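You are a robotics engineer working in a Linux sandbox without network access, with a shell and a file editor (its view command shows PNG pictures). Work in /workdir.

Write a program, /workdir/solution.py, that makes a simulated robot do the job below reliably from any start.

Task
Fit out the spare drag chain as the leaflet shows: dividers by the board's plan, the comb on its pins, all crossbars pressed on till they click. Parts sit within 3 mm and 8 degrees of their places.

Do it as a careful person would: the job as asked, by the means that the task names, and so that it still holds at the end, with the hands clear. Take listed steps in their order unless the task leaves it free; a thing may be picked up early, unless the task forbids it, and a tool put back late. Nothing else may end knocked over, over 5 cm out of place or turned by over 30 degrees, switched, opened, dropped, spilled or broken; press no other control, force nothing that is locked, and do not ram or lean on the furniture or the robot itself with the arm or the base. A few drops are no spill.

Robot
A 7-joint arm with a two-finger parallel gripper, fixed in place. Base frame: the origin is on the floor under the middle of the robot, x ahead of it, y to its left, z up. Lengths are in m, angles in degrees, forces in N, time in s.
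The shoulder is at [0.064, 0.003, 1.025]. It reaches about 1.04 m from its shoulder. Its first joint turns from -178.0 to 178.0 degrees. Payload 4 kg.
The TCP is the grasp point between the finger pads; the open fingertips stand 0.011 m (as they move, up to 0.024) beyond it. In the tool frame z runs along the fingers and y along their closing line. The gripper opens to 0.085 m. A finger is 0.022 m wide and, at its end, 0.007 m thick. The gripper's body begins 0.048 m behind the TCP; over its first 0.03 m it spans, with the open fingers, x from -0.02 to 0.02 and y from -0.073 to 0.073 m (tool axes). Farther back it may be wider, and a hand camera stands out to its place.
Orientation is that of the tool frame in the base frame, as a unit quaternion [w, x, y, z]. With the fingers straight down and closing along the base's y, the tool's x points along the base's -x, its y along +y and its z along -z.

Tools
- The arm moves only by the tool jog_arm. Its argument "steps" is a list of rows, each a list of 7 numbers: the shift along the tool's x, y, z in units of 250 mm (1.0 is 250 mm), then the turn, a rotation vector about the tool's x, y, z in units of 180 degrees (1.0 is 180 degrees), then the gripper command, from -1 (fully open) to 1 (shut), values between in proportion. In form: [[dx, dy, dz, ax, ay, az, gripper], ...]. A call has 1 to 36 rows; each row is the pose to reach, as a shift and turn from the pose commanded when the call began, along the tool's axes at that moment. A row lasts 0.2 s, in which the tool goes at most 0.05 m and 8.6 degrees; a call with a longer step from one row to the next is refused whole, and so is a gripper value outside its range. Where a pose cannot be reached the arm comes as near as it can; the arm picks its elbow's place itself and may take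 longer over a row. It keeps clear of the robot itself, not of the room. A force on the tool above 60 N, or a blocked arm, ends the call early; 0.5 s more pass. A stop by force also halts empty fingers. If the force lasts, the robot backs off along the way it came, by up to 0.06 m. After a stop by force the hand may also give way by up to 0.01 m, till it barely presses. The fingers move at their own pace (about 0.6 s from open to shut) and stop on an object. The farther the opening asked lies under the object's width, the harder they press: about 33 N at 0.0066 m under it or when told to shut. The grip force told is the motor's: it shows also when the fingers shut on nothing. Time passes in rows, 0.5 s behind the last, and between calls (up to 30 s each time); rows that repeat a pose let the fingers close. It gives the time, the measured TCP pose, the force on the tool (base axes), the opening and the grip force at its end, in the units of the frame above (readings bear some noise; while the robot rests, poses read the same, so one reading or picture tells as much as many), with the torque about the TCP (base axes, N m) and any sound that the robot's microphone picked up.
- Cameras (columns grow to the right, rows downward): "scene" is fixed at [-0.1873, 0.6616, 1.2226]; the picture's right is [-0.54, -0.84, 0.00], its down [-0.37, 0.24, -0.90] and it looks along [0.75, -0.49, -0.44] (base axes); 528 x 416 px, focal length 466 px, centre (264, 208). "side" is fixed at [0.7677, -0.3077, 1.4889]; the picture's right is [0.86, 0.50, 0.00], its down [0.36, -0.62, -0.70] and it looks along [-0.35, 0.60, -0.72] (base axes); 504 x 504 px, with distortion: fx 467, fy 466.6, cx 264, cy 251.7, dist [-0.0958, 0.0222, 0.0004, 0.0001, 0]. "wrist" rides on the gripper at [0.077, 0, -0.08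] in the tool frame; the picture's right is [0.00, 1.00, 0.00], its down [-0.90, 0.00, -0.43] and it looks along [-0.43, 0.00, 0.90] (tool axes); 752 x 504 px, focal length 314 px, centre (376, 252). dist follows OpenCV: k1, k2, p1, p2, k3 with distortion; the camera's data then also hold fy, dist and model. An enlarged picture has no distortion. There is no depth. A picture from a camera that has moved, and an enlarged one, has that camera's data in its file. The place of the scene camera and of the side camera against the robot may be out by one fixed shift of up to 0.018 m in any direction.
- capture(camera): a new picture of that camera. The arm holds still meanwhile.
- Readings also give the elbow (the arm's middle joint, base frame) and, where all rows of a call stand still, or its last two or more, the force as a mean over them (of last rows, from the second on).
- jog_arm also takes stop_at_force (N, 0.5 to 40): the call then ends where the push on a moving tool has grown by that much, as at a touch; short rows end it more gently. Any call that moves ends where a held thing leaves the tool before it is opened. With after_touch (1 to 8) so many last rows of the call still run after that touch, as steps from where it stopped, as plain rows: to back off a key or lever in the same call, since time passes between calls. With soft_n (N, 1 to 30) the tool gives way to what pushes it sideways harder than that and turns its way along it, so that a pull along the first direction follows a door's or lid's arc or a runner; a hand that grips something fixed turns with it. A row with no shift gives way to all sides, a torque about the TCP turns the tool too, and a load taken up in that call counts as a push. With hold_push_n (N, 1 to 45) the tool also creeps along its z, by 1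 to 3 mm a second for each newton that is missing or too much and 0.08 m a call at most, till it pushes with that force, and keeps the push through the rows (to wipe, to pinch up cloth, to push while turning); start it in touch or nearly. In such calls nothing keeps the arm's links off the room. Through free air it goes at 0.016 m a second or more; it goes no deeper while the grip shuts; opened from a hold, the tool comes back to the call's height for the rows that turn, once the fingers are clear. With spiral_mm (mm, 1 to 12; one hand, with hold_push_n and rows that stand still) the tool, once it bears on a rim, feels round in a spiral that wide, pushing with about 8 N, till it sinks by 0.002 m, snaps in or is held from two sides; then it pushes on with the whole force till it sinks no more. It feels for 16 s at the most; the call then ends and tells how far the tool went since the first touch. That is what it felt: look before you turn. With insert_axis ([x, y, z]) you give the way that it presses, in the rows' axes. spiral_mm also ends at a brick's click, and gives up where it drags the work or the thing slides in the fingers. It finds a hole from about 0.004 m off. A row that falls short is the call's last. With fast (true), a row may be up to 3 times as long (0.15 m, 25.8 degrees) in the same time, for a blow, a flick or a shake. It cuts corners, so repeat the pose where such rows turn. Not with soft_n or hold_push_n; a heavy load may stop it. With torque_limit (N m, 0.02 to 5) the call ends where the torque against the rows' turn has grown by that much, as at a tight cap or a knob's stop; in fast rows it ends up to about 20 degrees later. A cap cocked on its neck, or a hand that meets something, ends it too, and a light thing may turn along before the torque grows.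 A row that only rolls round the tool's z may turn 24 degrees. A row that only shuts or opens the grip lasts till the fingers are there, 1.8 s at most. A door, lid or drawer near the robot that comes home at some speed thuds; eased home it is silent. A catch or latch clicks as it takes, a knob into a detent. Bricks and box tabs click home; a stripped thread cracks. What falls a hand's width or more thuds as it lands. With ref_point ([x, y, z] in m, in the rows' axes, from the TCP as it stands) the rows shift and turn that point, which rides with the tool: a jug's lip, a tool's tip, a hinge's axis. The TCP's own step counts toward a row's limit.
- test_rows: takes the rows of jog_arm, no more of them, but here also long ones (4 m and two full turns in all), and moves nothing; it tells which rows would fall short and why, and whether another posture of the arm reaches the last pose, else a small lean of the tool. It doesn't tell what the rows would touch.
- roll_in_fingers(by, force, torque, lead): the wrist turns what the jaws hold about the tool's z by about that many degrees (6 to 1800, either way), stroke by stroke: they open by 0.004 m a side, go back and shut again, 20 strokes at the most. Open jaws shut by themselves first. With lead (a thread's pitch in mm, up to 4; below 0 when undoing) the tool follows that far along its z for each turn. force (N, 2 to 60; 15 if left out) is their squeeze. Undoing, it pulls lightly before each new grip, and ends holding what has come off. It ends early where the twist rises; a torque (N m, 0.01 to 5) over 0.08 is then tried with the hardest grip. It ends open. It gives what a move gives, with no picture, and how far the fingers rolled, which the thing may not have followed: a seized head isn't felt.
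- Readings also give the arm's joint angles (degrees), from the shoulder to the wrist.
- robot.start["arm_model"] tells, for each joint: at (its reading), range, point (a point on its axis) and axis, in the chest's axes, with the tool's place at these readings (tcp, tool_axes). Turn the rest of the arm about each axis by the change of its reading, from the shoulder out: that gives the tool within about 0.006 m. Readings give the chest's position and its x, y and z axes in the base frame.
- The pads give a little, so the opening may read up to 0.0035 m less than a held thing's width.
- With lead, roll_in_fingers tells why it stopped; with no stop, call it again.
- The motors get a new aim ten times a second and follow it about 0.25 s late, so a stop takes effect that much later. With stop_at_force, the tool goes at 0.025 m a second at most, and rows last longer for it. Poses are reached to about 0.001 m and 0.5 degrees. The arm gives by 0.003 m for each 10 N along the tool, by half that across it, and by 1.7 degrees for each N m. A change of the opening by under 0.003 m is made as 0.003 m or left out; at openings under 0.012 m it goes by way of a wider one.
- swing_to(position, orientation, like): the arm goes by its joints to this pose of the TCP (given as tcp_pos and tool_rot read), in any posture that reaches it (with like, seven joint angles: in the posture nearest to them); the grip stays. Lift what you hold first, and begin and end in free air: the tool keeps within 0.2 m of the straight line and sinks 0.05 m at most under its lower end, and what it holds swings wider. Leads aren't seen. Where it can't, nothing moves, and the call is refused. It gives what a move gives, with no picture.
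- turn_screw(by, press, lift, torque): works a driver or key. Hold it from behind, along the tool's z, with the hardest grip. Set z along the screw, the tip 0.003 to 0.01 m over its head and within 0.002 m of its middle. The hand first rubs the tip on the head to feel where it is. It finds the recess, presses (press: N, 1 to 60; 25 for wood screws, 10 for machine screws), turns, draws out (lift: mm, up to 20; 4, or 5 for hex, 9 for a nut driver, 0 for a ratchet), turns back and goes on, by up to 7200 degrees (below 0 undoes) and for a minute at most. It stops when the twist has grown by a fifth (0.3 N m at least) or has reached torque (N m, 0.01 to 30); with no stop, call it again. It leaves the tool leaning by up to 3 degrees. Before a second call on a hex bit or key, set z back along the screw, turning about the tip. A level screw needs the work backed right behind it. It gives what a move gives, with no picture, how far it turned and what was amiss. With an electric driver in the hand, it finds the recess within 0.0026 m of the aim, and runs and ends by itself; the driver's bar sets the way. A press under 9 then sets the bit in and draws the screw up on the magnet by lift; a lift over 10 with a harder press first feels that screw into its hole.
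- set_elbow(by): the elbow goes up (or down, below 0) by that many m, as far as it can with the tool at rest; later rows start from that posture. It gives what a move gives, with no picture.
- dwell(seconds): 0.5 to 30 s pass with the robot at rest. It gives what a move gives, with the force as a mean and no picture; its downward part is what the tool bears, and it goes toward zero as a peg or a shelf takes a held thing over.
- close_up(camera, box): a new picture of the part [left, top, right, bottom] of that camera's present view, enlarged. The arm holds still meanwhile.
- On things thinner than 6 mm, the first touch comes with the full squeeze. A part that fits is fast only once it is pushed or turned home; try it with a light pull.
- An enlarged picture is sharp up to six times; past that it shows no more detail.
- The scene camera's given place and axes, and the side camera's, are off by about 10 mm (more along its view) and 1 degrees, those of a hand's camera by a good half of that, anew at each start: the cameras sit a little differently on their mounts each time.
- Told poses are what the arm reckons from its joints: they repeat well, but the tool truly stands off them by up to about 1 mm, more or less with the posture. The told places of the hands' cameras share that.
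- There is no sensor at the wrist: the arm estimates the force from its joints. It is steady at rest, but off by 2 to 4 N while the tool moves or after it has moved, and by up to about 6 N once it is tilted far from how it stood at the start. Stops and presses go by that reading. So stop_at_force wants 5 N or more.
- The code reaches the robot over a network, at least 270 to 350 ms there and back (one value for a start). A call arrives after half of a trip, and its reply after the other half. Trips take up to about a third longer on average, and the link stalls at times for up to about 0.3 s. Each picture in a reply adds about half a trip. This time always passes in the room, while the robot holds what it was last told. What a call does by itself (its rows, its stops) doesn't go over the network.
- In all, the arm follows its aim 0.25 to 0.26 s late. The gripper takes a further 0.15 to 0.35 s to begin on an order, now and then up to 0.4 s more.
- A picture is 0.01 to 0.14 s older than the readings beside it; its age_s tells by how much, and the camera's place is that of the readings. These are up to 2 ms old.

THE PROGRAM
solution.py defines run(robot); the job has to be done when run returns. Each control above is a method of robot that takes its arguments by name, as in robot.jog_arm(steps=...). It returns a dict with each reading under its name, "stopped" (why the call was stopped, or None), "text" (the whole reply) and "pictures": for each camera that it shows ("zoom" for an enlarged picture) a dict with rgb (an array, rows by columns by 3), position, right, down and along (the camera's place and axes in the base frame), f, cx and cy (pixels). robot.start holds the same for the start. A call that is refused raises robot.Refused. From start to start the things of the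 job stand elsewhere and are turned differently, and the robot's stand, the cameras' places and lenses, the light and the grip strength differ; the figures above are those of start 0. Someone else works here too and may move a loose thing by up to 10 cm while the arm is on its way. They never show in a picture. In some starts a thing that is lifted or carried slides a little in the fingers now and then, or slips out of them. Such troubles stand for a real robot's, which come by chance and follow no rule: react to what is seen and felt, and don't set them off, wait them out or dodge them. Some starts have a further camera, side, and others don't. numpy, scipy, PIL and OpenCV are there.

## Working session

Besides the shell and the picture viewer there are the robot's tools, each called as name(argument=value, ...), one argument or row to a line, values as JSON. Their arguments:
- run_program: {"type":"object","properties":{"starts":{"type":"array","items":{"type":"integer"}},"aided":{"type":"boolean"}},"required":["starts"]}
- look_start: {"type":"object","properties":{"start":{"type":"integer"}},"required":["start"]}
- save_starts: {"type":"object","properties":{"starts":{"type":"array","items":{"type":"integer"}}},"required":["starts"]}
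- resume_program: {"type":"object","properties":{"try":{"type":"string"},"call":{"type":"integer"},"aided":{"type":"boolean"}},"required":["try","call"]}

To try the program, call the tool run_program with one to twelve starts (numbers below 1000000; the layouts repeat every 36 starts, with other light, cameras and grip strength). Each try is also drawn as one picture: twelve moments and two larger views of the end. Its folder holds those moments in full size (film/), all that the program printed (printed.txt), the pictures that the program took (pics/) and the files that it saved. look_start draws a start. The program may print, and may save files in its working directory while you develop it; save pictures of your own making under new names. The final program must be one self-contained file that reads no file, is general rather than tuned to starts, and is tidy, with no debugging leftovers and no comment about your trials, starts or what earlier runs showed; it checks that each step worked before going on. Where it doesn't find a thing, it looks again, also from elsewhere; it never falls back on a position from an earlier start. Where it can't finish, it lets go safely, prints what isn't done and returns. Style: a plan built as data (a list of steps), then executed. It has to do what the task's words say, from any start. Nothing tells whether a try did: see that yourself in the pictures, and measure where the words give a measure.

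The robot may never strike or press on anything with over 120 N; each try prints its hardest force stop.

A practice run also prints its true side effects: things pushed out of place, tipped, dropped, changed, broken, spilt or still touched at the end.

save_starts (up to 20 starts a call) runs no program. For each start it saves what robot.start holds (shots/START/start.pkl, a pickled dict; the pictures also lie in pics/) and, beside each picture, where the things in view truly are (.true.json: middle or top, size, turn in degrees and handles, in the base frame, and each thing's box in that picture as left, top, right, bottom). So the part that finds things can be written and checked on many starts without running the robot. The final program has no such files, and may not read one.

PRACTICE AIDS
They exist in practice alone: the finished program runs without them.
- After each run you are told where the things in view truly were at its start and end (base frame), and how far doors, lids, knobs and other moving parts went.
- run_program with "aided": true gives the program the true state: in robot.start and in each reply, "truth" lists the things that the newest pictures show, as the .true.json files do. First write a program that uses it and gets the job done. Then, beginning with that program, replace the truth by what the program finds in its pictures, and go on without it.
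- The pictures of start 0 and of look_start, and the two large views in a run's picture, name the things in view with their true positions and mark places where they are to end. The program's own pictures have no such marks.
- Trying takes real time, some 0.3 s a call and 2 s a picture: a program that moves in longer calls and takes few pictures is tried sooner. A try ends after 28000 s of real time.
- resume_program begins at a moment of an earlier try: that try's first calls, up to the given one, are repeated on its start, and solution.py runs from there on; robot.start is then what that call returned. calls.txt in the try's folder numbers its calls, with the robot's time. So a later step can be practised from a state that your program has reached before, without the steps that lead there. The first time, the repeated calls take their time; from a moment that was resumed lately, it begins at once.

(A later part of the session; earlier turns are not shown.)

View /workdir/runs/038_start240/film.png

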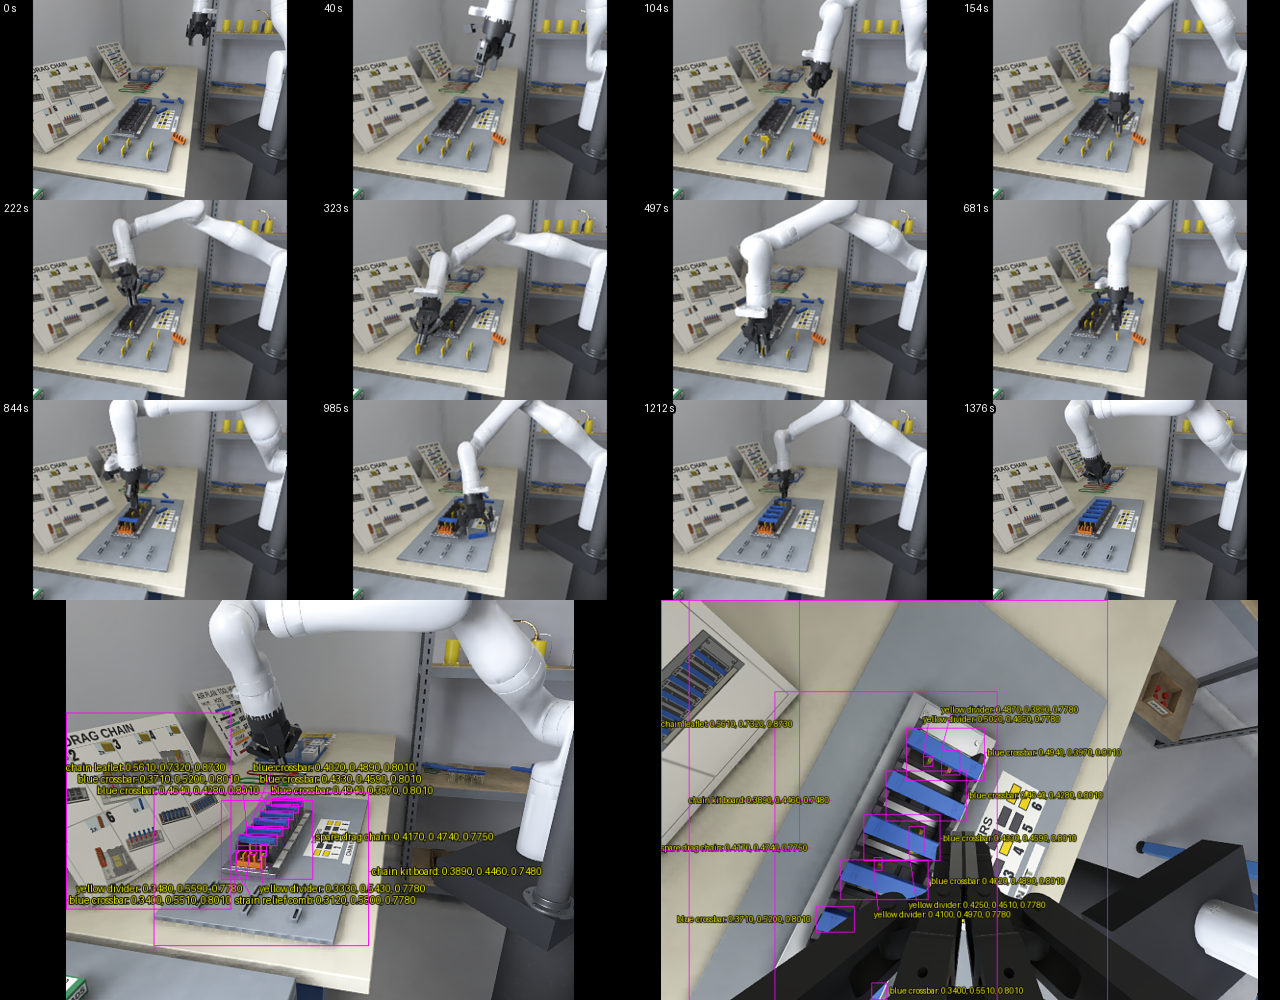

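View /workdir/pics/m.png

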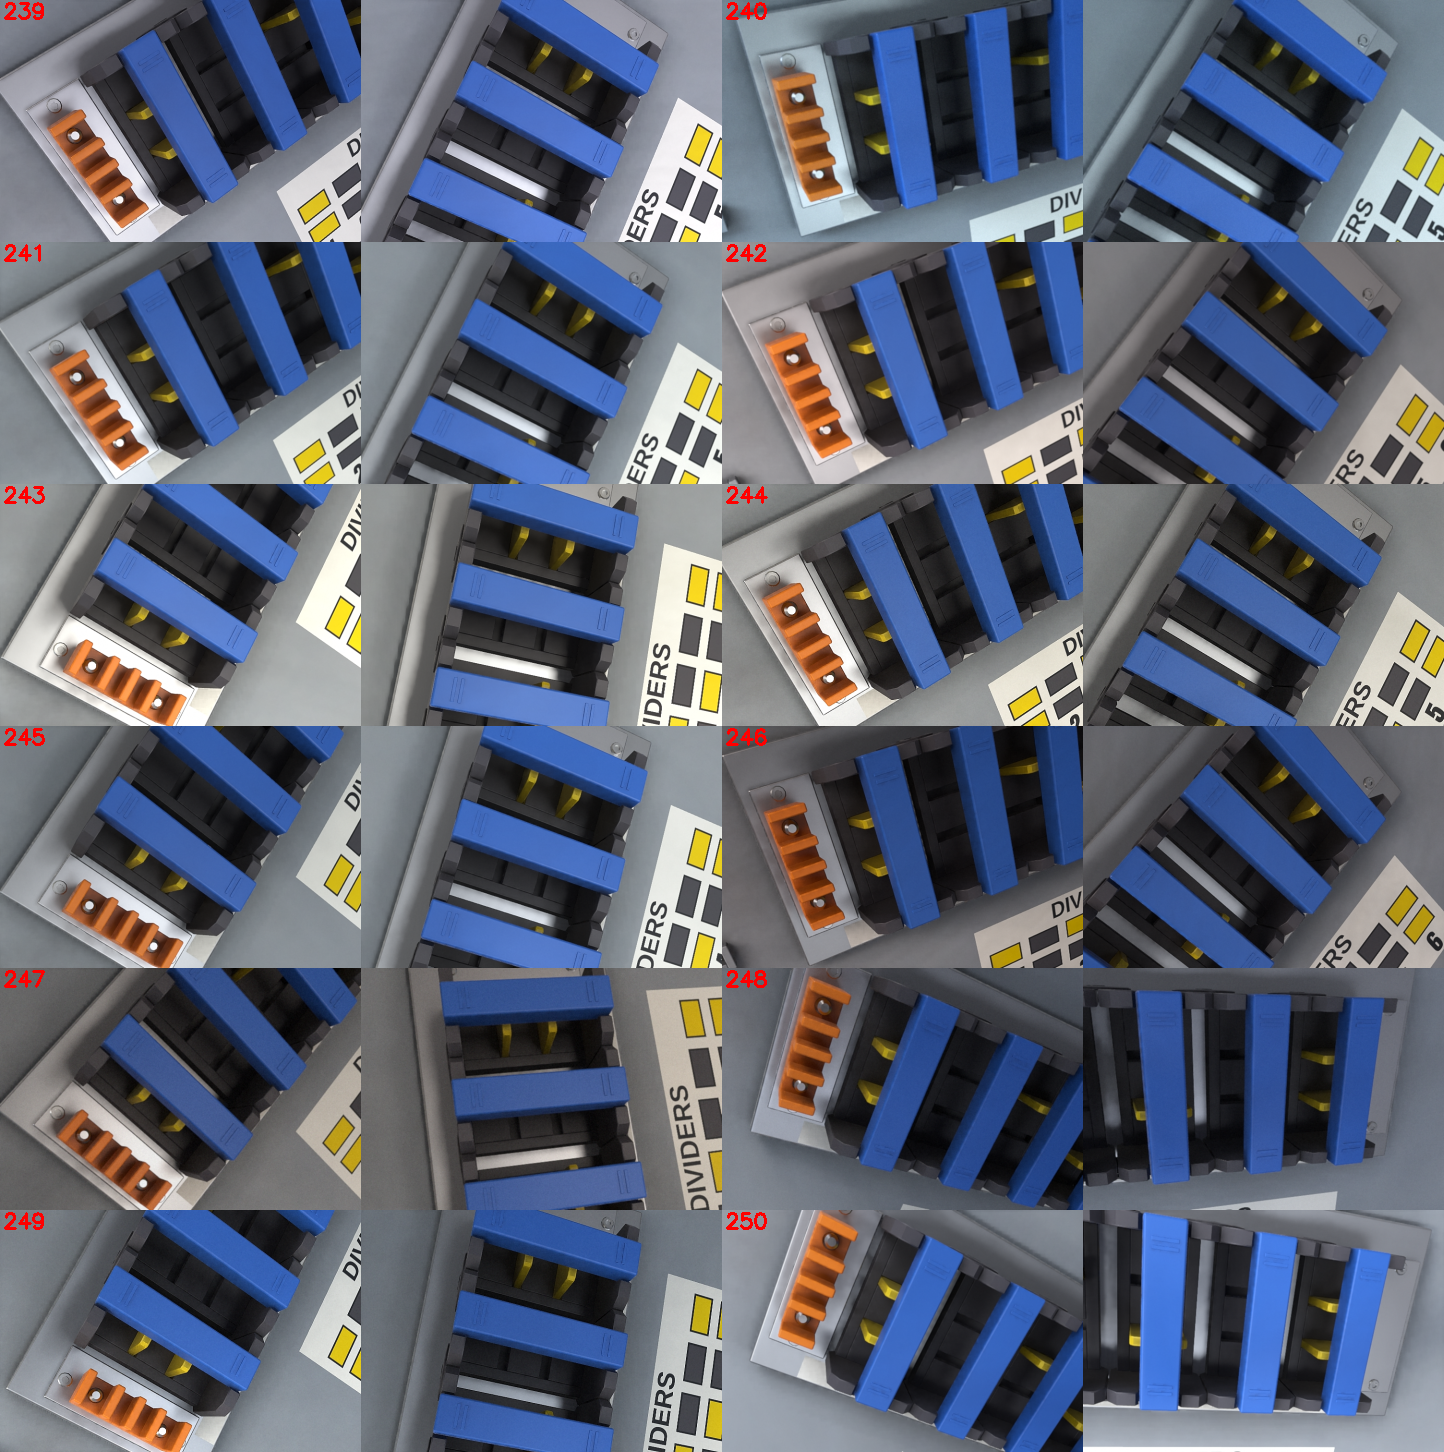

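run_program(
  starts=[251,1007,4242,17777,53021,90210,131313,271828,314159,577215,707106,999983],
  aided=false,
)

```text
start 251: the program ran to its end; ended at 995 s after 504 calls; force stops 0; side effects: none; picture: runs/039_start251/film.png
truly, at the start (base frame, m): yellow divider middle [0.442, 0.59, 0.764], turned -45.0 degrees; yellow divider middle [0.407, 0.626, 0.764], turned -45.0 degrees; yellow divider middle [0.382, 0.53, 0.764], turned -45.0 degrees; yellow divider middle [0.346, 0.566, 0.764], turned -45.0 degrees; yellow divider middle [0.322, 0.47, 0.764], turned -45.0 degrees; yellow divider middle [0.286, 0.506, 0.764], turned -45.0 degrees; strain relief comb middle [0.402, 0.333, 0.762], turned -137.0 degrees; blue crossbar middle [0.779, 0.357, 0.748], turned 138.0 degrees; blue crossbar middle [0.722, 0.248, 0.754], turned -107.0 degrees; blue crossbar middle [0.813, 0.135, 0.745], turned -132.0 degrees; blue crossbar middle [0.639, 0.211, 0.754], turned 144.0 degrees; blue crossbar middle [0.661, 0.159, 0.754], turned -45.0 degrees; blue crossbar middle [0.752, 0.077, 0.745], turned 82.0 degrees
truly, at the end (base frame, m): yellow divider middle [0.552, 0.426, 0.778], turned -45.0 degrees; yellow divider middle [0.474, 0.473, 0.778], turned -45.0 degrees; yellow divider middle [0.629, 0.319, 0.778], turned -45.0 degrees; yellow divider middle [0.567, 0.38, 0.778], turned -45.0 degrees; yellow divider middle [0.49, 0.488, 0.778], turned -45.0 degrees; yellow divider middle [0.644, 0.334, 0.778], turned -45.0 degrees; strain relief comb middle [0.454, 0.509, 0.778], turned 135.0 degrees; blue crossbar middle [0.636, 0.326, 0.801], turned 135.0 degrees; blue crossbar middle [0.574, 0.388, 0.801], turned -45.0 degrees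; blue crossbar middle [0.605, 0.357, 0.801], turned -46.0 degrees; blue crossbar middle [0.482, 0.48, 0.801], turned 135.0 degrees; blue crossbar middle [0.513, 0.45, 0.801], turned -45.0 degrees; blue crossbar middle [0.544, 0.419, 0.801], turned 135.0 degrees; spare drag chain middle [0.559, 0.403, 0.775], turned -45.0 degrees; chain kit board middle [0.531, 0.375, 0.748], turned -45.0 degrees; chain leaflet middle [0.78, 0.579, 0.873], turned -53.0 degrees
The drag chain is fitted out.

start 1007: the program ran to its end; ended at 988 s after 506 calls; force stops 0; side effects: none; picture: runs/039_start1007/film.png
truly, at the start (base frame, m): yellow divider middle [0.442, 0.59, 0.764], turned -45.0 degrees; yellow divider middle [0.407, 0.626, 0.764], turned -45.0 degrees; yellow divider middle [0.382, 0.53, 0.764], turned -45.0 degrees; yellow divider middle [0.346, 0.566, 0.764], turned -45.0 degrees; yellow divider middle [0.322, 0.47, 0.764], turned -45.0 degrees; yellow divider middle [0.286, 0.506, 0.764], turned -45.0 degrees; strain relief comb middle [0.402, 0.333, 0.762], turned -137.0 degrees; blue crossbar middle [0.779, 0.357, 0.748], turned 138.0 degrees; blue crossbar middle [0.722, 0.248, 0.754], turned -107.0 degrees; blue crossbar middle [0.813, 0.135, 0.745], turned -132.0 degrees; blue crossbar middle [0.639, 0.211, 0.754], turned 144.0 degrees; blue crossbar middle [0.661, 0.159, 0.754], turned -45.0 degrees; blue crossbar middle [0.752, 0.077, 0.745], turned 82.0 degrees; chain kit board middle [0.53, 0.375, 0.748], turned -45.0 degrees; spare drag chain middle [0.559, 0.403, 0.775], turned -45.0 degrees
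truly, at the end (base frame, m): yellow divider middle [0.552, 0.426, 0.778], turned -44.0 degrees; yellow divider middle [0.474, 0.473, 0.778], turned -44.0 degrees; yellow divider middle [0.628, 0.318, 0.778], turned -45.0 degrees; yellow divider middle [0.567, 0.38, 0.778], turned -45.0 degrees; yellow divider middle [0.49, 0.488, 0.778], turned -45.0 degrees; yellow divider middle [0.644, 0.333, 0.778], turned -45.0 degrees; strain relief comb middle [0.454, 0.508, 0.778], turned 135.0 degrees; blue crossbar middle [0.636, 0.326, 0.801], turned 135.0 degrees; blue crossbar middle [0.574, 0.388, 0.801], turned -45.0 degrees; blue crossbar middle [0.605, 0.357, 0.801], turned -45.0 degrees; blue crossbar middle [0.482, 0.48, 0.801], turned 136.0 degrees; blue crossbar middle [0.513, 0.449, 0.801], turned -45.0 degrees; blue crossbar middle [0.544, 0.419, 0.801], turned 134.0 degrees; spare drag chain middle [0.559, 0.403, 0.775], turned -45.0 degrees; chain kit board middle [0.531, 0.375, 0.748], turned -45.0 degrees; chain leaflet middle [0.78, 0.579, 0.873], turned -53.0 degrees
The drag chain is fitted out.

start 4242: the program ran to its end; ended at 871 s after 450 calls; force stops 0; side effects: none; picture: runs/039_start4242/film.png
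truly, at the start (base frame, m): yellow divider middle [0.371, 0.661, 0.764], turned -45.0 degrees; yellow divider middle [0.336, 0.696, 0.764], turned -45.0 degrees; yellow divider middle [0.311, 0.601, 0.764], turned -45.0 degrees; yellow divider middle [0.276, 0.636, 0.764], turned -45.0 degrees; yellow divider middle [0.251, 0.541, 0.764], turned -45.0 degrees; yellow divider middle [0.216, 0.576, 0.764], turned -45.0 degrees; strain relief comb middle [0.235, 0.439, 0.759], turned 124.0 degrees; blue crossbar middle [0.654, 0.35, 0.754], turned -45.0 degrees; blue crossbar middle [0.682, 0.322, 0.754], turned -45.0 degrees; blue crossbar middle [0.713, 0.234, 0.751], turned -76.0 degrees; blue crossbar middle [0.472, 0.213, 0.753], turned 113.0 degrees; blue crossbar middle [0.57, 0.209, 0.754], turned -9.0 degrees; blue crossbar middle [0.637, 0.158, 0.752], turned -147.0 degrees; chain kit board middle [0.46, 0.445, 0.748], turned -45.0 degrees; spare drag chain middle [0.488, 0.474, 0.775], turned -45.0 degrees
truly, at the end (base frame, m): yellow divider middle [0.481, 0.497, 0.778], turned -45.0 degrees; yellow divider middle [0.403, 0.544, 0.778], turned -45.0 degrees; yellow divider middle [0.558, 0.389, 0.778], turned -45.0 degrees; yellow divider middle [0.496, 0.451, 0.778], turned -45.0 degrees; yellow divider middle [0.419, 0.559, 0.778], turned -45.0 degrees; yellow divider middle [0.573, 0.405, 0.778], turned -45.0 degrees; strain relief comb middle [0.383, 0.579, 0.778], turned 135.0 degrees; blue crossbar middle [0.504, 0.459, 0.801], turned -44.0 degrees; blue crossbar middle [0.565, 0.397, 0.801], turned -45.0 degrees; blue crossbar middle [0.534, 0.428, 0.801], turned -45.0 degrees; blue crossbar middle [0.411, 0.551, 0.801], turned 135.0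 degrees; blue crossbar middle [0.442, 0.52, 0.801], turned -45.0 degrees; blue crossbar middle [0.473, 0.489, 0.801], turned -45.0 degrees; spare drag chain middle [0.488, 0.474, 0.775], turned -45.0 degrees; chain kit board middle [0.46, 0.446, 0.748], turned -45.0 degrees; chain leaflet middle [0.681, 0.626, 0.873], turned -40.0 degrees
The drag chain is fitted out.

start 17777: the program ran to its end; ended at 978 s after 513 calls; force stops 0; side effects: none; picture: runs/039_start17777/film.png
truly, at the start (base frame, m): yellow divider middle [0.407, 0.555, 0.764], turned -45.0 degrees; yellow divider middle [0.371, 0.59, 0.764], turned -45.0 degrees; yellow divider middle [0.346, 0.495, 0.764], turned -45.0 degrees; yellow divider middle [0.311, 0.53, 0.764], turned -45.0 degrees; yellow divider middle [0.286, 0.435, 0.764], turned -45.0 degrees; yellow divider middle [0.251, 0.47, 0.764], turned -45.0 degrees; strain relief comb middle [0.325, 0.38, 0.762], turned 0.0 degrees; blue crossbar middle [0.741, 0.28, 0.754], turned -72.0 degrees; blue crossbar middle [0.73, 0.179, 0.754], turned 64.0 degrees; blue crossbar middle [0.801, 0.201, 0.754], turned 4.0 degrees; blue crossbar middle [0.598, 0.152, 0.754], turned -45.0 degrees; blue crossbar middle [0.626, 0.124, 0.754], turned -45.0 degrees; blue crossbar middle [0.664, 0.001, 0.745], turned -75.0 degrees; chain kit board middle [0.495, 0.339, 0.748], turned -45.0 degrees; spare drag chain middle [0.523, 0.368, 0.775], turned -45.0 degrees
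truly, at the end (base frame, m): yellow divider middle [0.516, 0.391, 0.778], turned -45.0 degrees; yellow divider middle [0.439, 0.438, 0.778], turned -45.0 degrees; yellow divider middle [0.593, 0.283, 0.778], turned -45.0 degrees; yellow divider middle [0.532, 0.345, 0.778], turned -45.0 degrees; yellow divider middle [0.454, 0.453, 0.778], turned -44.0 degrees; yellow divider middle [0.609, 0.298, 0.778], turned -45.0 degrees; strain relief comb middle [0.418, 0.473, 0.778], turned -45.0 degrees; blue crossbar middle [0.57, 0.322, 0.801], turned -45.0 degrees; blue crossbar middle [0.539, 0.352, 0.801], turned 135.0 degrees; blue crossbar middle [0.601, 0.291, 0.801], turned -45.0 degrees; blue crossbar middle [0.446, 0.445, 0.801], turned -45.0 degrees; blue crossbar middle [0.477, 0.414, 0.801], turned -45.0 degrees; blue crossbar middle [0.508, 0.383, 0.801], turned -45.0 degrees; spare drag chain middle [0.523, 0.368, 0.775], turned -45.0 degrees; chain kit board middle [0.495, 0.34, 0.748], turned -45.0 degrees; chain leaflet middle [0.753, 0.562, 0.873], turned -57.0 degrees
Trying again: the crossbar is no longer where it was.
Trying again: a crossbar slipped out of the fingers.
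The drag chain is fitted out.

start 53021: the program ran to its end; ended at 913 s after 489 calls; force stops 0; side effects: none; picture: runs/039_start53021/film.png
truly, at the start (base frame, m): yellow divider middle [0.407, 0.555, 0.764], turned -45.0 degrees; yellow divider middle [0.371, 0.59, 0.764], turned -45.0 degrees; yellow divider middle [0.346, 0.495, 0.764], turned -45.0 degrees; yellow divider middle [0.311, 0.53, 0.764], turned -45.0 degrees; yellow divider middle [0.286, 0.435, 0.764], turned -45.0 degrees; yellow divider middle [0.251, 0.47, 0.764], turned -45.0 degrees; strain relief comb middle [0.325, 0.38, 0.762], turned 0.0 degrees; blue crossbar middle [0.741, 0.28, 0.754], turned -71.0 degrees; blue crossbar middle [0.73, 0.179, 0.754], turned 64.0 degrees; blue crossbar middle [0.801, 0.201, 0.754], turned 4.0 degrees; blue crossbar middle [0.598, 0.152, 0.754], turned -45.0 degrees; blue crossbar middle [0.626, 0.124, 0.754], turned -45.0 degrees; blue crossbar middle [0.664, 0.001, 0.745], turned -75.0 degrees; chain kit board middle [0.495, 0.339, 0.748], turned -45.0 degrees; spare drag chain middle [0.523, 0.368, 0.775], turned -45.0 degrees
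truly, at the end (base frame, m): yellow divider middle [0.516, 0.391, 0.778], turned -45.0 degrees; yellow divider middle [0.438, 0.437, 0.778], turned -45.0 degrees; yellow divider middle [0.593, 0.284, 0.778], turned -45.0 degrees; yellow divider middle [0.531, 0.345, 0.778], turned -44.0 degrees; yellow divider middle [0.454, 0.453, 0.778], turned -45.0 degrees; yellow divider middle [0.608, 0.298, 0.778], turned -45.0 degrees; strain relief comb middle [0.418, 0.473, 0.778], turned -45.0 degrees; blue crossbar middle [0.57, 0.322, 0.801], turned -45.0 degrees; blue crossbar middle [0.539, 0.353, 0.801], turned 135.0 degrees; blue crossbar middle [0.601, 0.291, 0.801], turned -45.0 degrees; blue crossbar middle [0.446, 0.445, 0.801], turned -45.0 degrees; blue crossbar middle [0.477, 0.414, 0.801], turned -45.0 degrees; blue crossbar middle [0.508, 0.383, 0.801], turned -45.0 degrees; spare drag chain middle [0.523, 0.368, 0.775], turned -45.0 degrees; chain kit board middle [0.495, 0.34, 0.748], turned -45.0 degrees; chain leaflet middle [0.753, 0.561, 0.873], turned -57.0 degrees
The drag chain is fitted out.

start 90210: the program ran to its end; ended at 906 s after 480 calls; force stops 0; side effects: none; picture: runs/039_start90210/film.png
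truly, at the start (base frame, m): yellow divider middle [0.371, 0.661, 0.764], turned -45.0 degrees; yellow divider middle [0.336, 0.696, 0.764], turned -45.0 degrees; yellow divider middle [0.311, 0.601, 0.764], turned -45.0 degrees; yellow divider middle [0.276, 0.636, 0.764], turned -45.0 degrees; yellow divider middle [0.251, 0.541, 0.764], turned -45.0 degrees; yellow divider middle [0.216, 0.576, 0.764], turned -45.0 degrees; strain relief comb middle [0.235, 0.439, 0.759], turned 124.0 degrees; blue crossbar middle [0.654, 0.35, 0.754], turned -45.0 degrees; blue crossbar middle [0.682, 0.322, 0.754], turned -45.0 degrees; blue crossbar middle [0.713, 0.234, 0.751], turned -76.0 degrees; blue crossbar middle [0.472, 0.213, 0.753], turned 113.0 degrees; blue crossbar middle [0.57, 0.209, 0.754], turned -9.0 degrees; blue crossbar middle [0.637, 0.158, 0.752], turned -147.0 degrees; chain kit board middle [0.46, 0.445, 0.748], turned -45.0 degrees; spare drag chain middle [0.488, 0.474, 0.775], turned -45.0 degrees
truly, at the end (base frame, m): yellow divider middle [0.481, 0.497, 0.778], turned -45.0 degrees; yellow divider middle [0.403, 0.543, 0.778], turned -45.0 degrees; yellow divider middle [0.558, 0.389, 0.778], turned -45.0 degrees; yellow divider middle [0.496, 0.451, 0.778], turned -45.0 degrees; yellow divider middle [0.419, 0.559, 0.778], turned -45.0 degrees; yellow divider middle [0.573, 0.405, 0.778], turned -45.0 degrees; strain relief comb middle [0.383, 0.579, 0.778], turned 135.0 degrees; blue crossbar middle [0.504, 0.459, 0.801], turned -45.0 degrees; blue crossbar middle [0.565, 0.397, 0.801], turned -45.0 degrees; blue crossbar middle [0.534, 0.428, 0.801], turned -45.0 degrees; blue crossbar middle [0.411, 0.551, 0.801], turned 135.0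 degrees; blue crossbar middle [0.442, 0.52, 0.801], turned -45.0 degrees; blue crossbar middle [0.473, 0.489, 0.801], turned -45.0 degrees; spare drag chain middle [0.488, 0.474, 0.775], turned -45.0 degrees; chain kit board middle [0.46, 0.446, 0.748], turned -45.0 degrees; chain leaflet middle [0.681, 0.626, 0.873], turned -40.0 degrees
Trying again: a divider slipped out of the fingers.
The drag chain is fitted out.

start 131313: the program ran to its end; ended at 865 s after 459 calls; force stops 0; side effects: none; picture: runs/039_start131313/film.png
truly, at the start (base frame, m): yellow divider middle [0.301, 0.661, 0.764], turned -45.0 degrees; yellow divider middle [0.265, 0.697, 0.764], turned -45.0 degrees; yellow divider middle [0.24, 0.601, 0.764], turned -45.0 degrees; yellow divider middle [0.205, 0.636, 0.764], turned -45.0 degrees; yellow divider middle [0.18, 0.541, 0.764], turned -45.0 degrees; yellow divider middle [0.145, 0.576, 0.764], turned -45.0 degrees; strain relief comb middle [0.254, 0.429, 0.762], turned -12.0 degrees; blue crossbar middle [0.583, 0.35, 0.754], turned -45.0 degrees; blue crossbar middle [0.636, 0.349, 0.754], turned -51.0 degrees; blue crossbar middle [0.695, 0.32, 0.754], turned -61.0 degrees; blue crossbar middle [0.491, 0.258, 0.754], turned -45.0 degrees; blue crossbar middle [0.538, 0.21, 0.754], turned -7.0 degrees; blue crossbar middle [0.595, 0.139, 0.745], turned -79.0 degrees; spare drag chain middle [0.417, 0.474, 0.775], turned -45.0 degrees; chain kit board middle [0.389, 0.445, 0.748], turned -45.0 degrees
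truly, at the end (base frame, m): yellow divider middle [0.41, 0.498, 0.778], turned -45.0 degrees; yellow divider middle [0.333, 0.543, 0.778], turned -45.0 degrees; yellow divider middle [0.487, 0.389, 0.778], turned -45.0 degrees; yellow divider middle [0.426, 0.451, 0.778], turned -45.0 degrees; yellow divider middle [0.348, 0.559, 0.778], turned -45.0 degrees; yellow divider middle [0.502, 0.405, 0.778], turned -45.0 degrees; strain relief comb middle [0.312, 0.579, 0.778], turned -45.0 degrees; blue crossbar middle [0.433, 0.459, 0.801], turned -45.0 degrees; blue crossbar middle [0.464, 0.428, 0.801], turned -45.0 degrees; blue crossbar middle [0.494, 0.397, 0.801], turned -45.0 degrees; blue crossbar middle [0.34, 0.551, 0.801], turned -45.0 degrees; blue crossbar middle [0.371, 0.52, 0.801], turned -45.0 degrees; blue crossbar middle [0.402, 0.489, 0.801], turned -45.0 degrees; spare drag chain middle [0.417, 0.474, 0.775], turned -45.0 degrees; chain kit board middle [0.389, 0.446, 0.748], turned -45.0 degrees; chain leaflet middle [0.674, 0.634, 0.873], turned -37.0 degrees
The drag chain is fitted out.

start 271828: the program ran to its end; ended at 907 s after 481 calls; force stops 0; side effects: none; picture: runs/039_start271828/film.png
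truly, at the start (base frame, m): yellow divider middle [0.301, 0.661, 0.764], turned -45.0 degrees; yellow divider middle [0.265, 0.696, 0.764], turned -45.0 degrees; yellow divider middle [0.24, 0.601, 0.764], turned -45.0 degrees; yellow divider middle [0.205, 0.636, 0.764], turned -45.0 degrees; yellow divider middle [0.18, 0.541, 0.764], turned -45.0 degrees; yellow divider middle [0.145, 0.576, 0.764], turned -45.0 degrees; strain relief comb middle [0.257, 0.404, 0.762], turned -141.0 degrees; blue crossbar middle [0.63, 0.424, 0.753], turned -101.0 degrees; blue crossbar middle [0.592, 0.289, 0.754], turned 146.0 degrees; blue crossbar middle [0.703, 0.343, 0.754], turned -148.0 degrees; blue crossbar middle [0.481, 0.273, 0.754], turned 78.0 degrees; blue crossbar middle [0.52, 0.23, 0.754], turned -45.0 degrees; blue crossbar middle [0.548, 0.202, 0.754], turned -45.0 degrees; green hose plug middle [0.75, 0.248, 0.747], turned -45.0 degrees; green hose plug middle [0.783, 0.216, 0.747], turned -45.0 degrees; red hose plug middle [0.814, 0.185, 0.747], turned -45.0 degrees
truly, at the end (base frame, m): yellow divider middle [0.409, 0.497, 0.778], turned -45.0 degrees; yellow divider middle [0.333, 0.544, 0.778], turned -45.0 degrees; yellow divider middle [0.487, 0.389, 0.778], turned -45.0 degrees; yellow divider middle [0.426, 0.451, 0.778], turned -45.0 degrees; yellow divider middle [0.348, 0.559, 0.778], turned -45.0 degrees; yellow divider middle [0.502, 0.404, 0.778], turned -44.0 degrees; strain relief comb middle [0.312, 0.579, 0.778], turned 135.0 degrees; blue crossbar middle [0.464, 0.428, 0.801], turned 135.0 degrees; blue crossbar middle [0.433, 0.459, 0.801], turned 135.0 degrees; blue crossbar middle [0.494, 0.397, 0.801], turned 135.0 degrees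; blue crossbar middle [0.34, 0.551, 0.801], turned 135.0 degrees; blue crossbar middle [0.371, 0.52, 0.801], turned -45.0 degrees; blue crossbar middle [0.402, 0.489, 0.801], turned -45.0 degrees; spare drag chain middle [0.417, 0.474, 0.775], turned -45.0 degrees; chain kit board middle [0.389, 0.446, 0.748], turned -45.0 degrees; chain leaflet middle [0.634, 0.693, 0.873], turned -32.0 degrees
The drag chain is fitted out.

start 314159: the program ran to its end; ended at 1060 s after 534 calls; force stops 0; side effects: none; picture: runs/039_start314159/film.png
truly, at the start (base frame, m): yellow divider middle [0.336, 0.626, 0.764], turned -45.0 degrees; yellow divider middle [0.301, 0.661, 0.764], turned -45.0 degrees; yellow divider middle [0.276, 0.566, 0.764], turned -45.0 degrees; yellow divider middle [0.24, 0.601, 0.764], turned -45.0 degrees; yellow divider middle [0.216, 0.506, 0.764], turned -45.0 degrees; yellow divider middle [0.18, 0.541, 0.764], turned -45.0 degrees; strain relief comb middle [0.279, 0.312, 0.748], turned 61.0 degrees; blue crossbar middle [0.619, 0.315, 0.754], turned -45.0 degrees; blue crossbar middle [0.647, 0.286, 0.754], turned -45.0 degrees; blue crossbar middle [0.666, 0.218, 0.754], turned 73.0 degrees; blue crossbar middle [0.448, 0.212, 0.754], turned -166.0 degrees; blue crossbar middle [0.492, 0.128, 0.754], turned -102.0 degrees; blue crossbar middle [0.646, 0.125, 0.745], turned -114.0 degrees; spare drag chain middle [0.453, 0.438, 0.775], turned -45.0 degrees; chain kit board middle [0.424, 0.41, 0.748], turned -45.0 degrees
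truly, at the end (base frame, m): yellow divider middle [0.445, 0.462, 0.778], turned -45.0 degrees; yellow divider middle [0.368, 0.508, 0.778], turned -45.0 degrees; yellow divider middle [0.522, 0.354, 0.778], turned -45.0 degrees; yellow divider middle [0.46, 0.416, 0.778], turned -45.0 degrees; yellow divider middle [0.383, 0.524, 0.778], turned -44.0 degrees; yellow divider middle [0.538, 0.37, 0.778], turned -45.0 degrees; strain relief comb middle [0.348, 0.544, 0.778], turned 135.0 degrees; blue crossbar middle [0.468, 0.423, 0.801], turned -45.0 degrees; blue crossbar middle [0.53, 0.362, 0.801], turned -45.0 degrees; blue crossbar middle [0.499, 0.392, 0.801], turned 136.0 degrees; blue crossbar middle [0.376, 0.516, 0.801], turned -45.0 degrees; blue crossbar middle [0.406, 0.485, 0.801], turned -45.0 degrees; blue crossbar middle [0.437, 0.454, 0.801], turned -45.0 degrees; spare drag chain middle [0.453, 0.439, 0.775], turned -45.0 degrees; chain kit board middle [0.424, 0.41, 0.748], turned -45.0 degrees; chain leaflet middle [0.659, 0.656, 0.873], turned -30.0 degrees
Trying again: a crossbar slipped out of the fingers.
The drag chain is fitted out.

start 577215: the program ran to its end; ended at 833 s after 447 calls; force stops 0; side effects: none; picture: runs/039_start577215/film.png
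truly, at the start (base frame, m): yellow divider middle [0.301, 0.59, 0.764], turned -45.0 degrees; yellow divider middle [0.265, 0.626, 0.764], turned -45.0 degrees; yellow divider middle [0.24, 0.53, 0.764], turned -45.0 degrees; yellow divider middle [0.205, 0.566, 0.764], turned -45.0 degrees; yellow divider middle [0.18, 0.47, 0.764], turned -45.0 degrees; yellow divider middle [0.145, 0.506, 0.764], turned -45.0 degrees; strain relief comb middle [0.257, 0.282, 0.76], turned -15.0 degrees; blue crossbar middle [0.583, 0.279, 0.754], turned -45.0 degrees; blue crossbar middle [0.675, 0.287, 0.754], turned 120.0 degrees; blue crossbar middle [0.624, 0.118, 0.745], turned 130.0 degrees; blue crossbar middle [0.429, 0.232, 0.754], turned -158.0 degrees; blue crossbar middle [0.528, 0.194, 0.754], turned -10.0 degrees; blue crossbar middle [0.528, 0.077, 0.754], turned 60.0 degrees; chain kit board middle [0.389, 0.375, 0.748], turned -45.0 degrees; spare drag chain middle [0.417, 0.403, 0.775], turned -45.0 degrees
truly, at the end (base frame, m): yellow divider middle [0.41, 0.427, 0.778], turned -45.0 degrees; yellow divider middle [0.332, 0.473, 0.778], turned -45.0 degrees; yellow divider middle [0.487, 0.318, 0.778], turned -45.0 degrees; yellow divider middle [0.426, 0.38, 0.778], turned -45.0 degrees; yellow divider middle [0.349, 0.488, 0.778], turned -45.0 degrees; yellow divider middle [0.503, 0.334, 0.778], turned -45.0 degrees; strain relief comb middle [0.313, 0.509, 0.778], turned -45.0 degrees; blue crossbar middle [0.464, 0.357, 0.801], turned -45.0 degrees; blue crossbar middle [0.494, 0.326, 0.801], turned 135.0 degrees; blue crossbar middle [0.433, 0.388, 0.801], turned 135.0 degrees; blue crossbar middle [0.34, 0.48, 0.801], turned -45.0 degrees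; blue crossbar middle [0.402, 0.419, 0.801], turned -45.0 degrees; blue crossbar middle [0.371, 0.449, 0.801], turned 135.0 degrees; spare drag chain middle [0.417, 0.403, 0.775], turned -45.0 degrees; chain kit board middle [0.389, 0.375, 0.748], turned -45.0 degrees; chain leaflet middle [0.601, 0.582, 0.873], turned -49.0 degrees
The drag chain is fitted out.

start 707106: the program ran to its end; ended at 902 s after 470 calls; force stops 0; side effects: none; picture: runs/039_start707106/film.png
truly, at the start (base frame, m): yellow divider middle [0.371, 0.661, 0.764], turned -45.0 degrees; yellow divider middle [0.336, 0.696, 0.764], turned -45.0 degrees; yellow divider middle [0.311, 0.601, 0.764], turned -45.0 degrees; yellow divider middle [0.276, 0.636, 0.764], turned -45.0 degrees; yellow divider middle [0.251, 0.541, 0.764], turned -45.0 degrees; yellow divider middle [0.216, 0.576, 0.764], turned -45.0 degrees; strain relief comb middle [0.235, 0.439, 0.759], turned 124.0 degrees; blue crossbar middle [0.654, 0.35, 0.754], turned -45.0 degrees; blue crossbar middle [0.682, 0.322, 0.754], turned -45.0 degrees; blue crossbar middle [0.713, 0.234, 0.751], turned -76.0 degrees; blue crossbar middle [0.472, 0.213, 0.753], turned 113.0 degrees; blue crossbar middle [0.57, 0.209, 0.754], turned -9.0 degrees; blue crossbar middle [0.637, 0.158, 0.752], turned -147.0 degrees
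truly, at the end (base frame, m): yellow divider middle [0.481, 0.497, 0.778], turned -45.0 degrees; yellow divider middle [0.404, 0.543, 0.778], turned -45.0 degrees; yellow divider middle [0.558, 0.389, 0.778], turned -45.0 degrees; yellow divider middle [0.496, 0.451, 0.778], turned -45.0 degrees; yellow divider middle [0.419, 0.559, 0.778], turned -45.0 degrees; yellow divider middle [0.574, 0.405, 0.778], turned -45.0 degrees; strain relief comb middle [0.383, 0.579, 0.778], turned 135.0 degrees; blue crossbar middle [0.504, 0.459, 0.801], turned -45.0 degrees; blue crossbar middle [0.565, 0.397, 0.801], turned -45.0 degrees; blue crossbar middle [0.534, 0.428, 0.801], turned -45.0 degrees; blue crossbar middle [0.411, 0.551, 0.801], turned 135.0 degrees; blue crossbar middle [0.442, 0.52, 0.801], turned -45.0 degrees; blue crossbar middle [0.473, 0.489, 0.801], turned -45.0 degrees; spare drag chain middle [0.488, 0.474, 0.775], turned -45.0 degrees; chain kit board middle [0.46, 0.446, 0.748], turned -45.0 degrees; chain leaflet middle [0.681, 0.626, 0.873], turned -40.0 degrees
The drag chain is fitted out.

start 999983: the program ran to its end; ended at 919 s after 481 calls; force stops 0; side effects: none; picture: runs/039_start999983/film.png
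truly, at the start (base frame, m): yellow divider middle [0.371, 0.59, 0.764], turned -45.0 degrees; yellow divider middle [0.336, 0.626, 0.764], turned -45.0 degrees; yellow divider middle [0.311, 0.53, 0.764], turned -45.0 degrees; yellow divider middle [0.276, 0.566, 0.764], turned -45.0 degrees; yellow divider middle [0.251, 0.47, 0.764], turned -45.0 degrees; yellow divider middle [0.216, 0.506, 0.764], turned -45.0 degrees; strain relief comb middle [0.23, 0.411, 0.762], turned -170.0 degrees; blue crossbar middle [0.685, 0.367, 0.754], turned -81.0 degrees; blue crossbar middle [0.682, 0.251, 0.754], turned -45.0 degrees; blue crossbar middle [0.747, 0.243, 0.754], turned -69.0 degrees; blue crossbar middle [0.507, 0.206, 0.754], turned 154.0 degrees; blue crossbar middle [0.59, 0.159, 0.754], turned -45.0 degrees; blue crossbar middle [0.653, 0.124, 0.754], turned 25.0 degrees
truly, at the end (base frame, m): yellow divider middle [0.481, 0.426, 0.778], turned -45.0 degrees; yellow divider middle [0.404, 0.473, 0.778], turned -45.0 degrees; yellow divider middle [0.558, 0.318, 0.778], turned -45.0 degrees; yellow divider middle [0.495, 0.38, 0.778], turned -45.0 degrees; yellow divider middle [0.419, 0.488, 0.778], turned -45.0 degrees; yellow divider middle [0.573, 0.334, 0.778], turned -45.0 degrees; strain relief comb middle [0.383, 0.508, 0.778], turned 135.0 degrees; blue crossbar middle [0.534, 0.357, 0.801], turned -44.0 degrees; blue crossbar middle [0.504, 0.388, 0.801], turned -45.0 degrees; blue crossbar middle [0.565, 0.326, 0.801], turned -45.0 degrees; blue crossbar middle [0.411, 0.48, 0.801], turned 135.0 degrees; blue crossbar middle [0.442, 0.449, 0.801], turned -45.0 degrees; blue crossbar middle [0.473, 0.419, 0.801], turned 135.0 degrees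; spare drag chain middle [0.488, 0.403, 0.775], turned -45.0 degrees; chain kit board middle [0.46, 0.375, 0.748], turned -45.0 degrees; chain leaflet middle [0.73, 0.565, 0.873], turned -45.0 degrees
The drag chain is fitted out.
```

```bash
cd /workdir && cmp solution.py runs/039_start999983/solution.py && cmp solution.py runs/038_start239/solution.py && echo "same file as tried"; grep -n "open(\|pickle\|truth" solution.py; cat runs/03[89]_start*/printed.txt | sort | uniq -c; grep -l slipped runs/03[89]_start*/printed.txt | wc -l; python3 - <<'E'
import cv2,numpy as np,glob
ims=[]
for s in [251, 1007, 4242, 17777, 53021, 90210, 131313, 271828, 314159, 577215, 707106, 999983]:
    fs=sorted(glob.glob(f'runs/039_start{s}/pics/*_zoom.png'),key=lambda f:int(f.split('/')[-1].split('_')[0]))
    pair=[cv2.resize(cv2.imread(fs[k]),None,fx=0.48,fy=0.48,interpolation=cv2.INTER_AREA) for k in (-12,-4)]
    im=np.hstack(pair); cv2.putText(im,str(s),(3,18),0,0.7,(0,0,255),2); ims.append(im)
cv2.imwrite('pics/m.png',np.vstack([np.hstack(ims[i:i+2]) for i in range(0,12,2)]))
E
```

```text
same file as tried
     24 The drag chain is fitted out.
      5 Trying again: a crossbar slipped out of the fingers.
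      4 Trying again: a divider slipped out of the fingers.
      2 Trying again: the comb is no longer where it was.
      2 Trying again: the crossbar is no longer where it was.
      1 Trying again: the divider does not go into its place.
      1 Trying again: the fingers did not get hold of the crossbar.
7
```

View /workdir/pics/m.png

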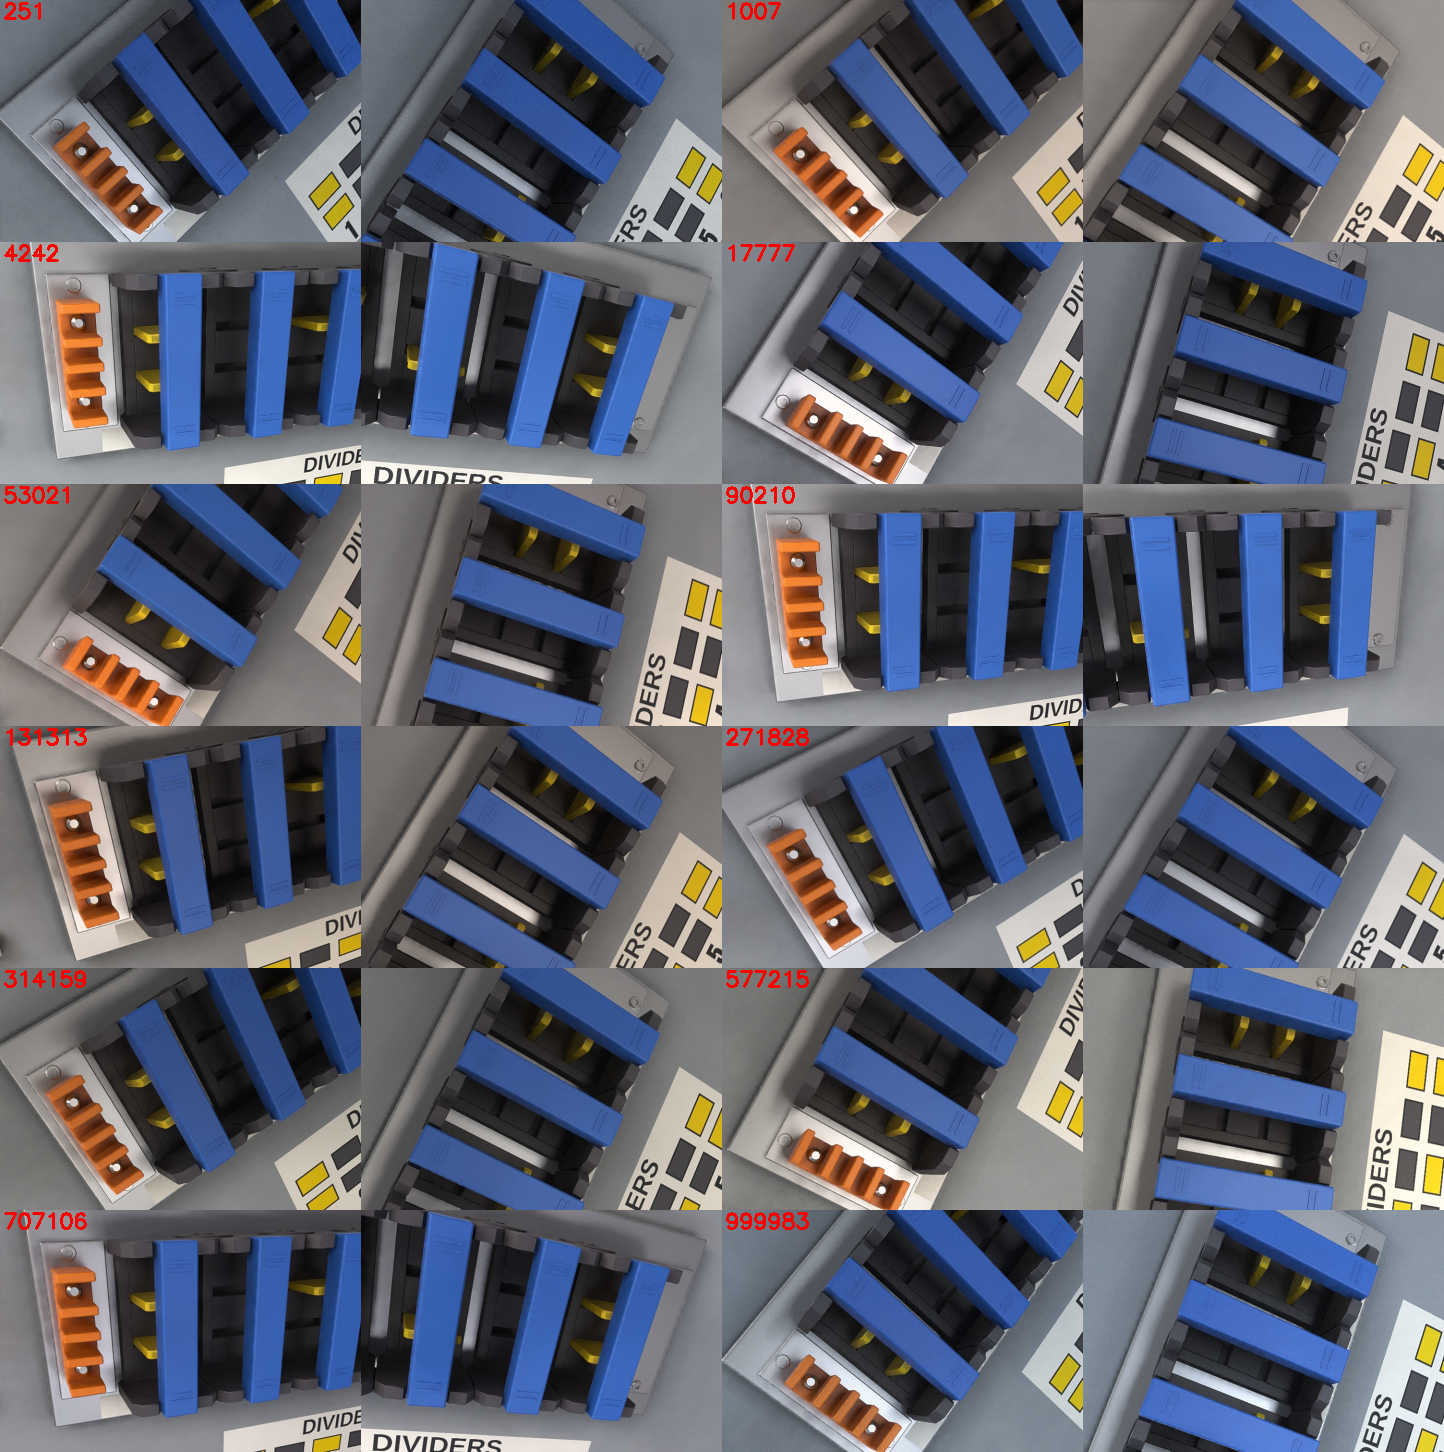

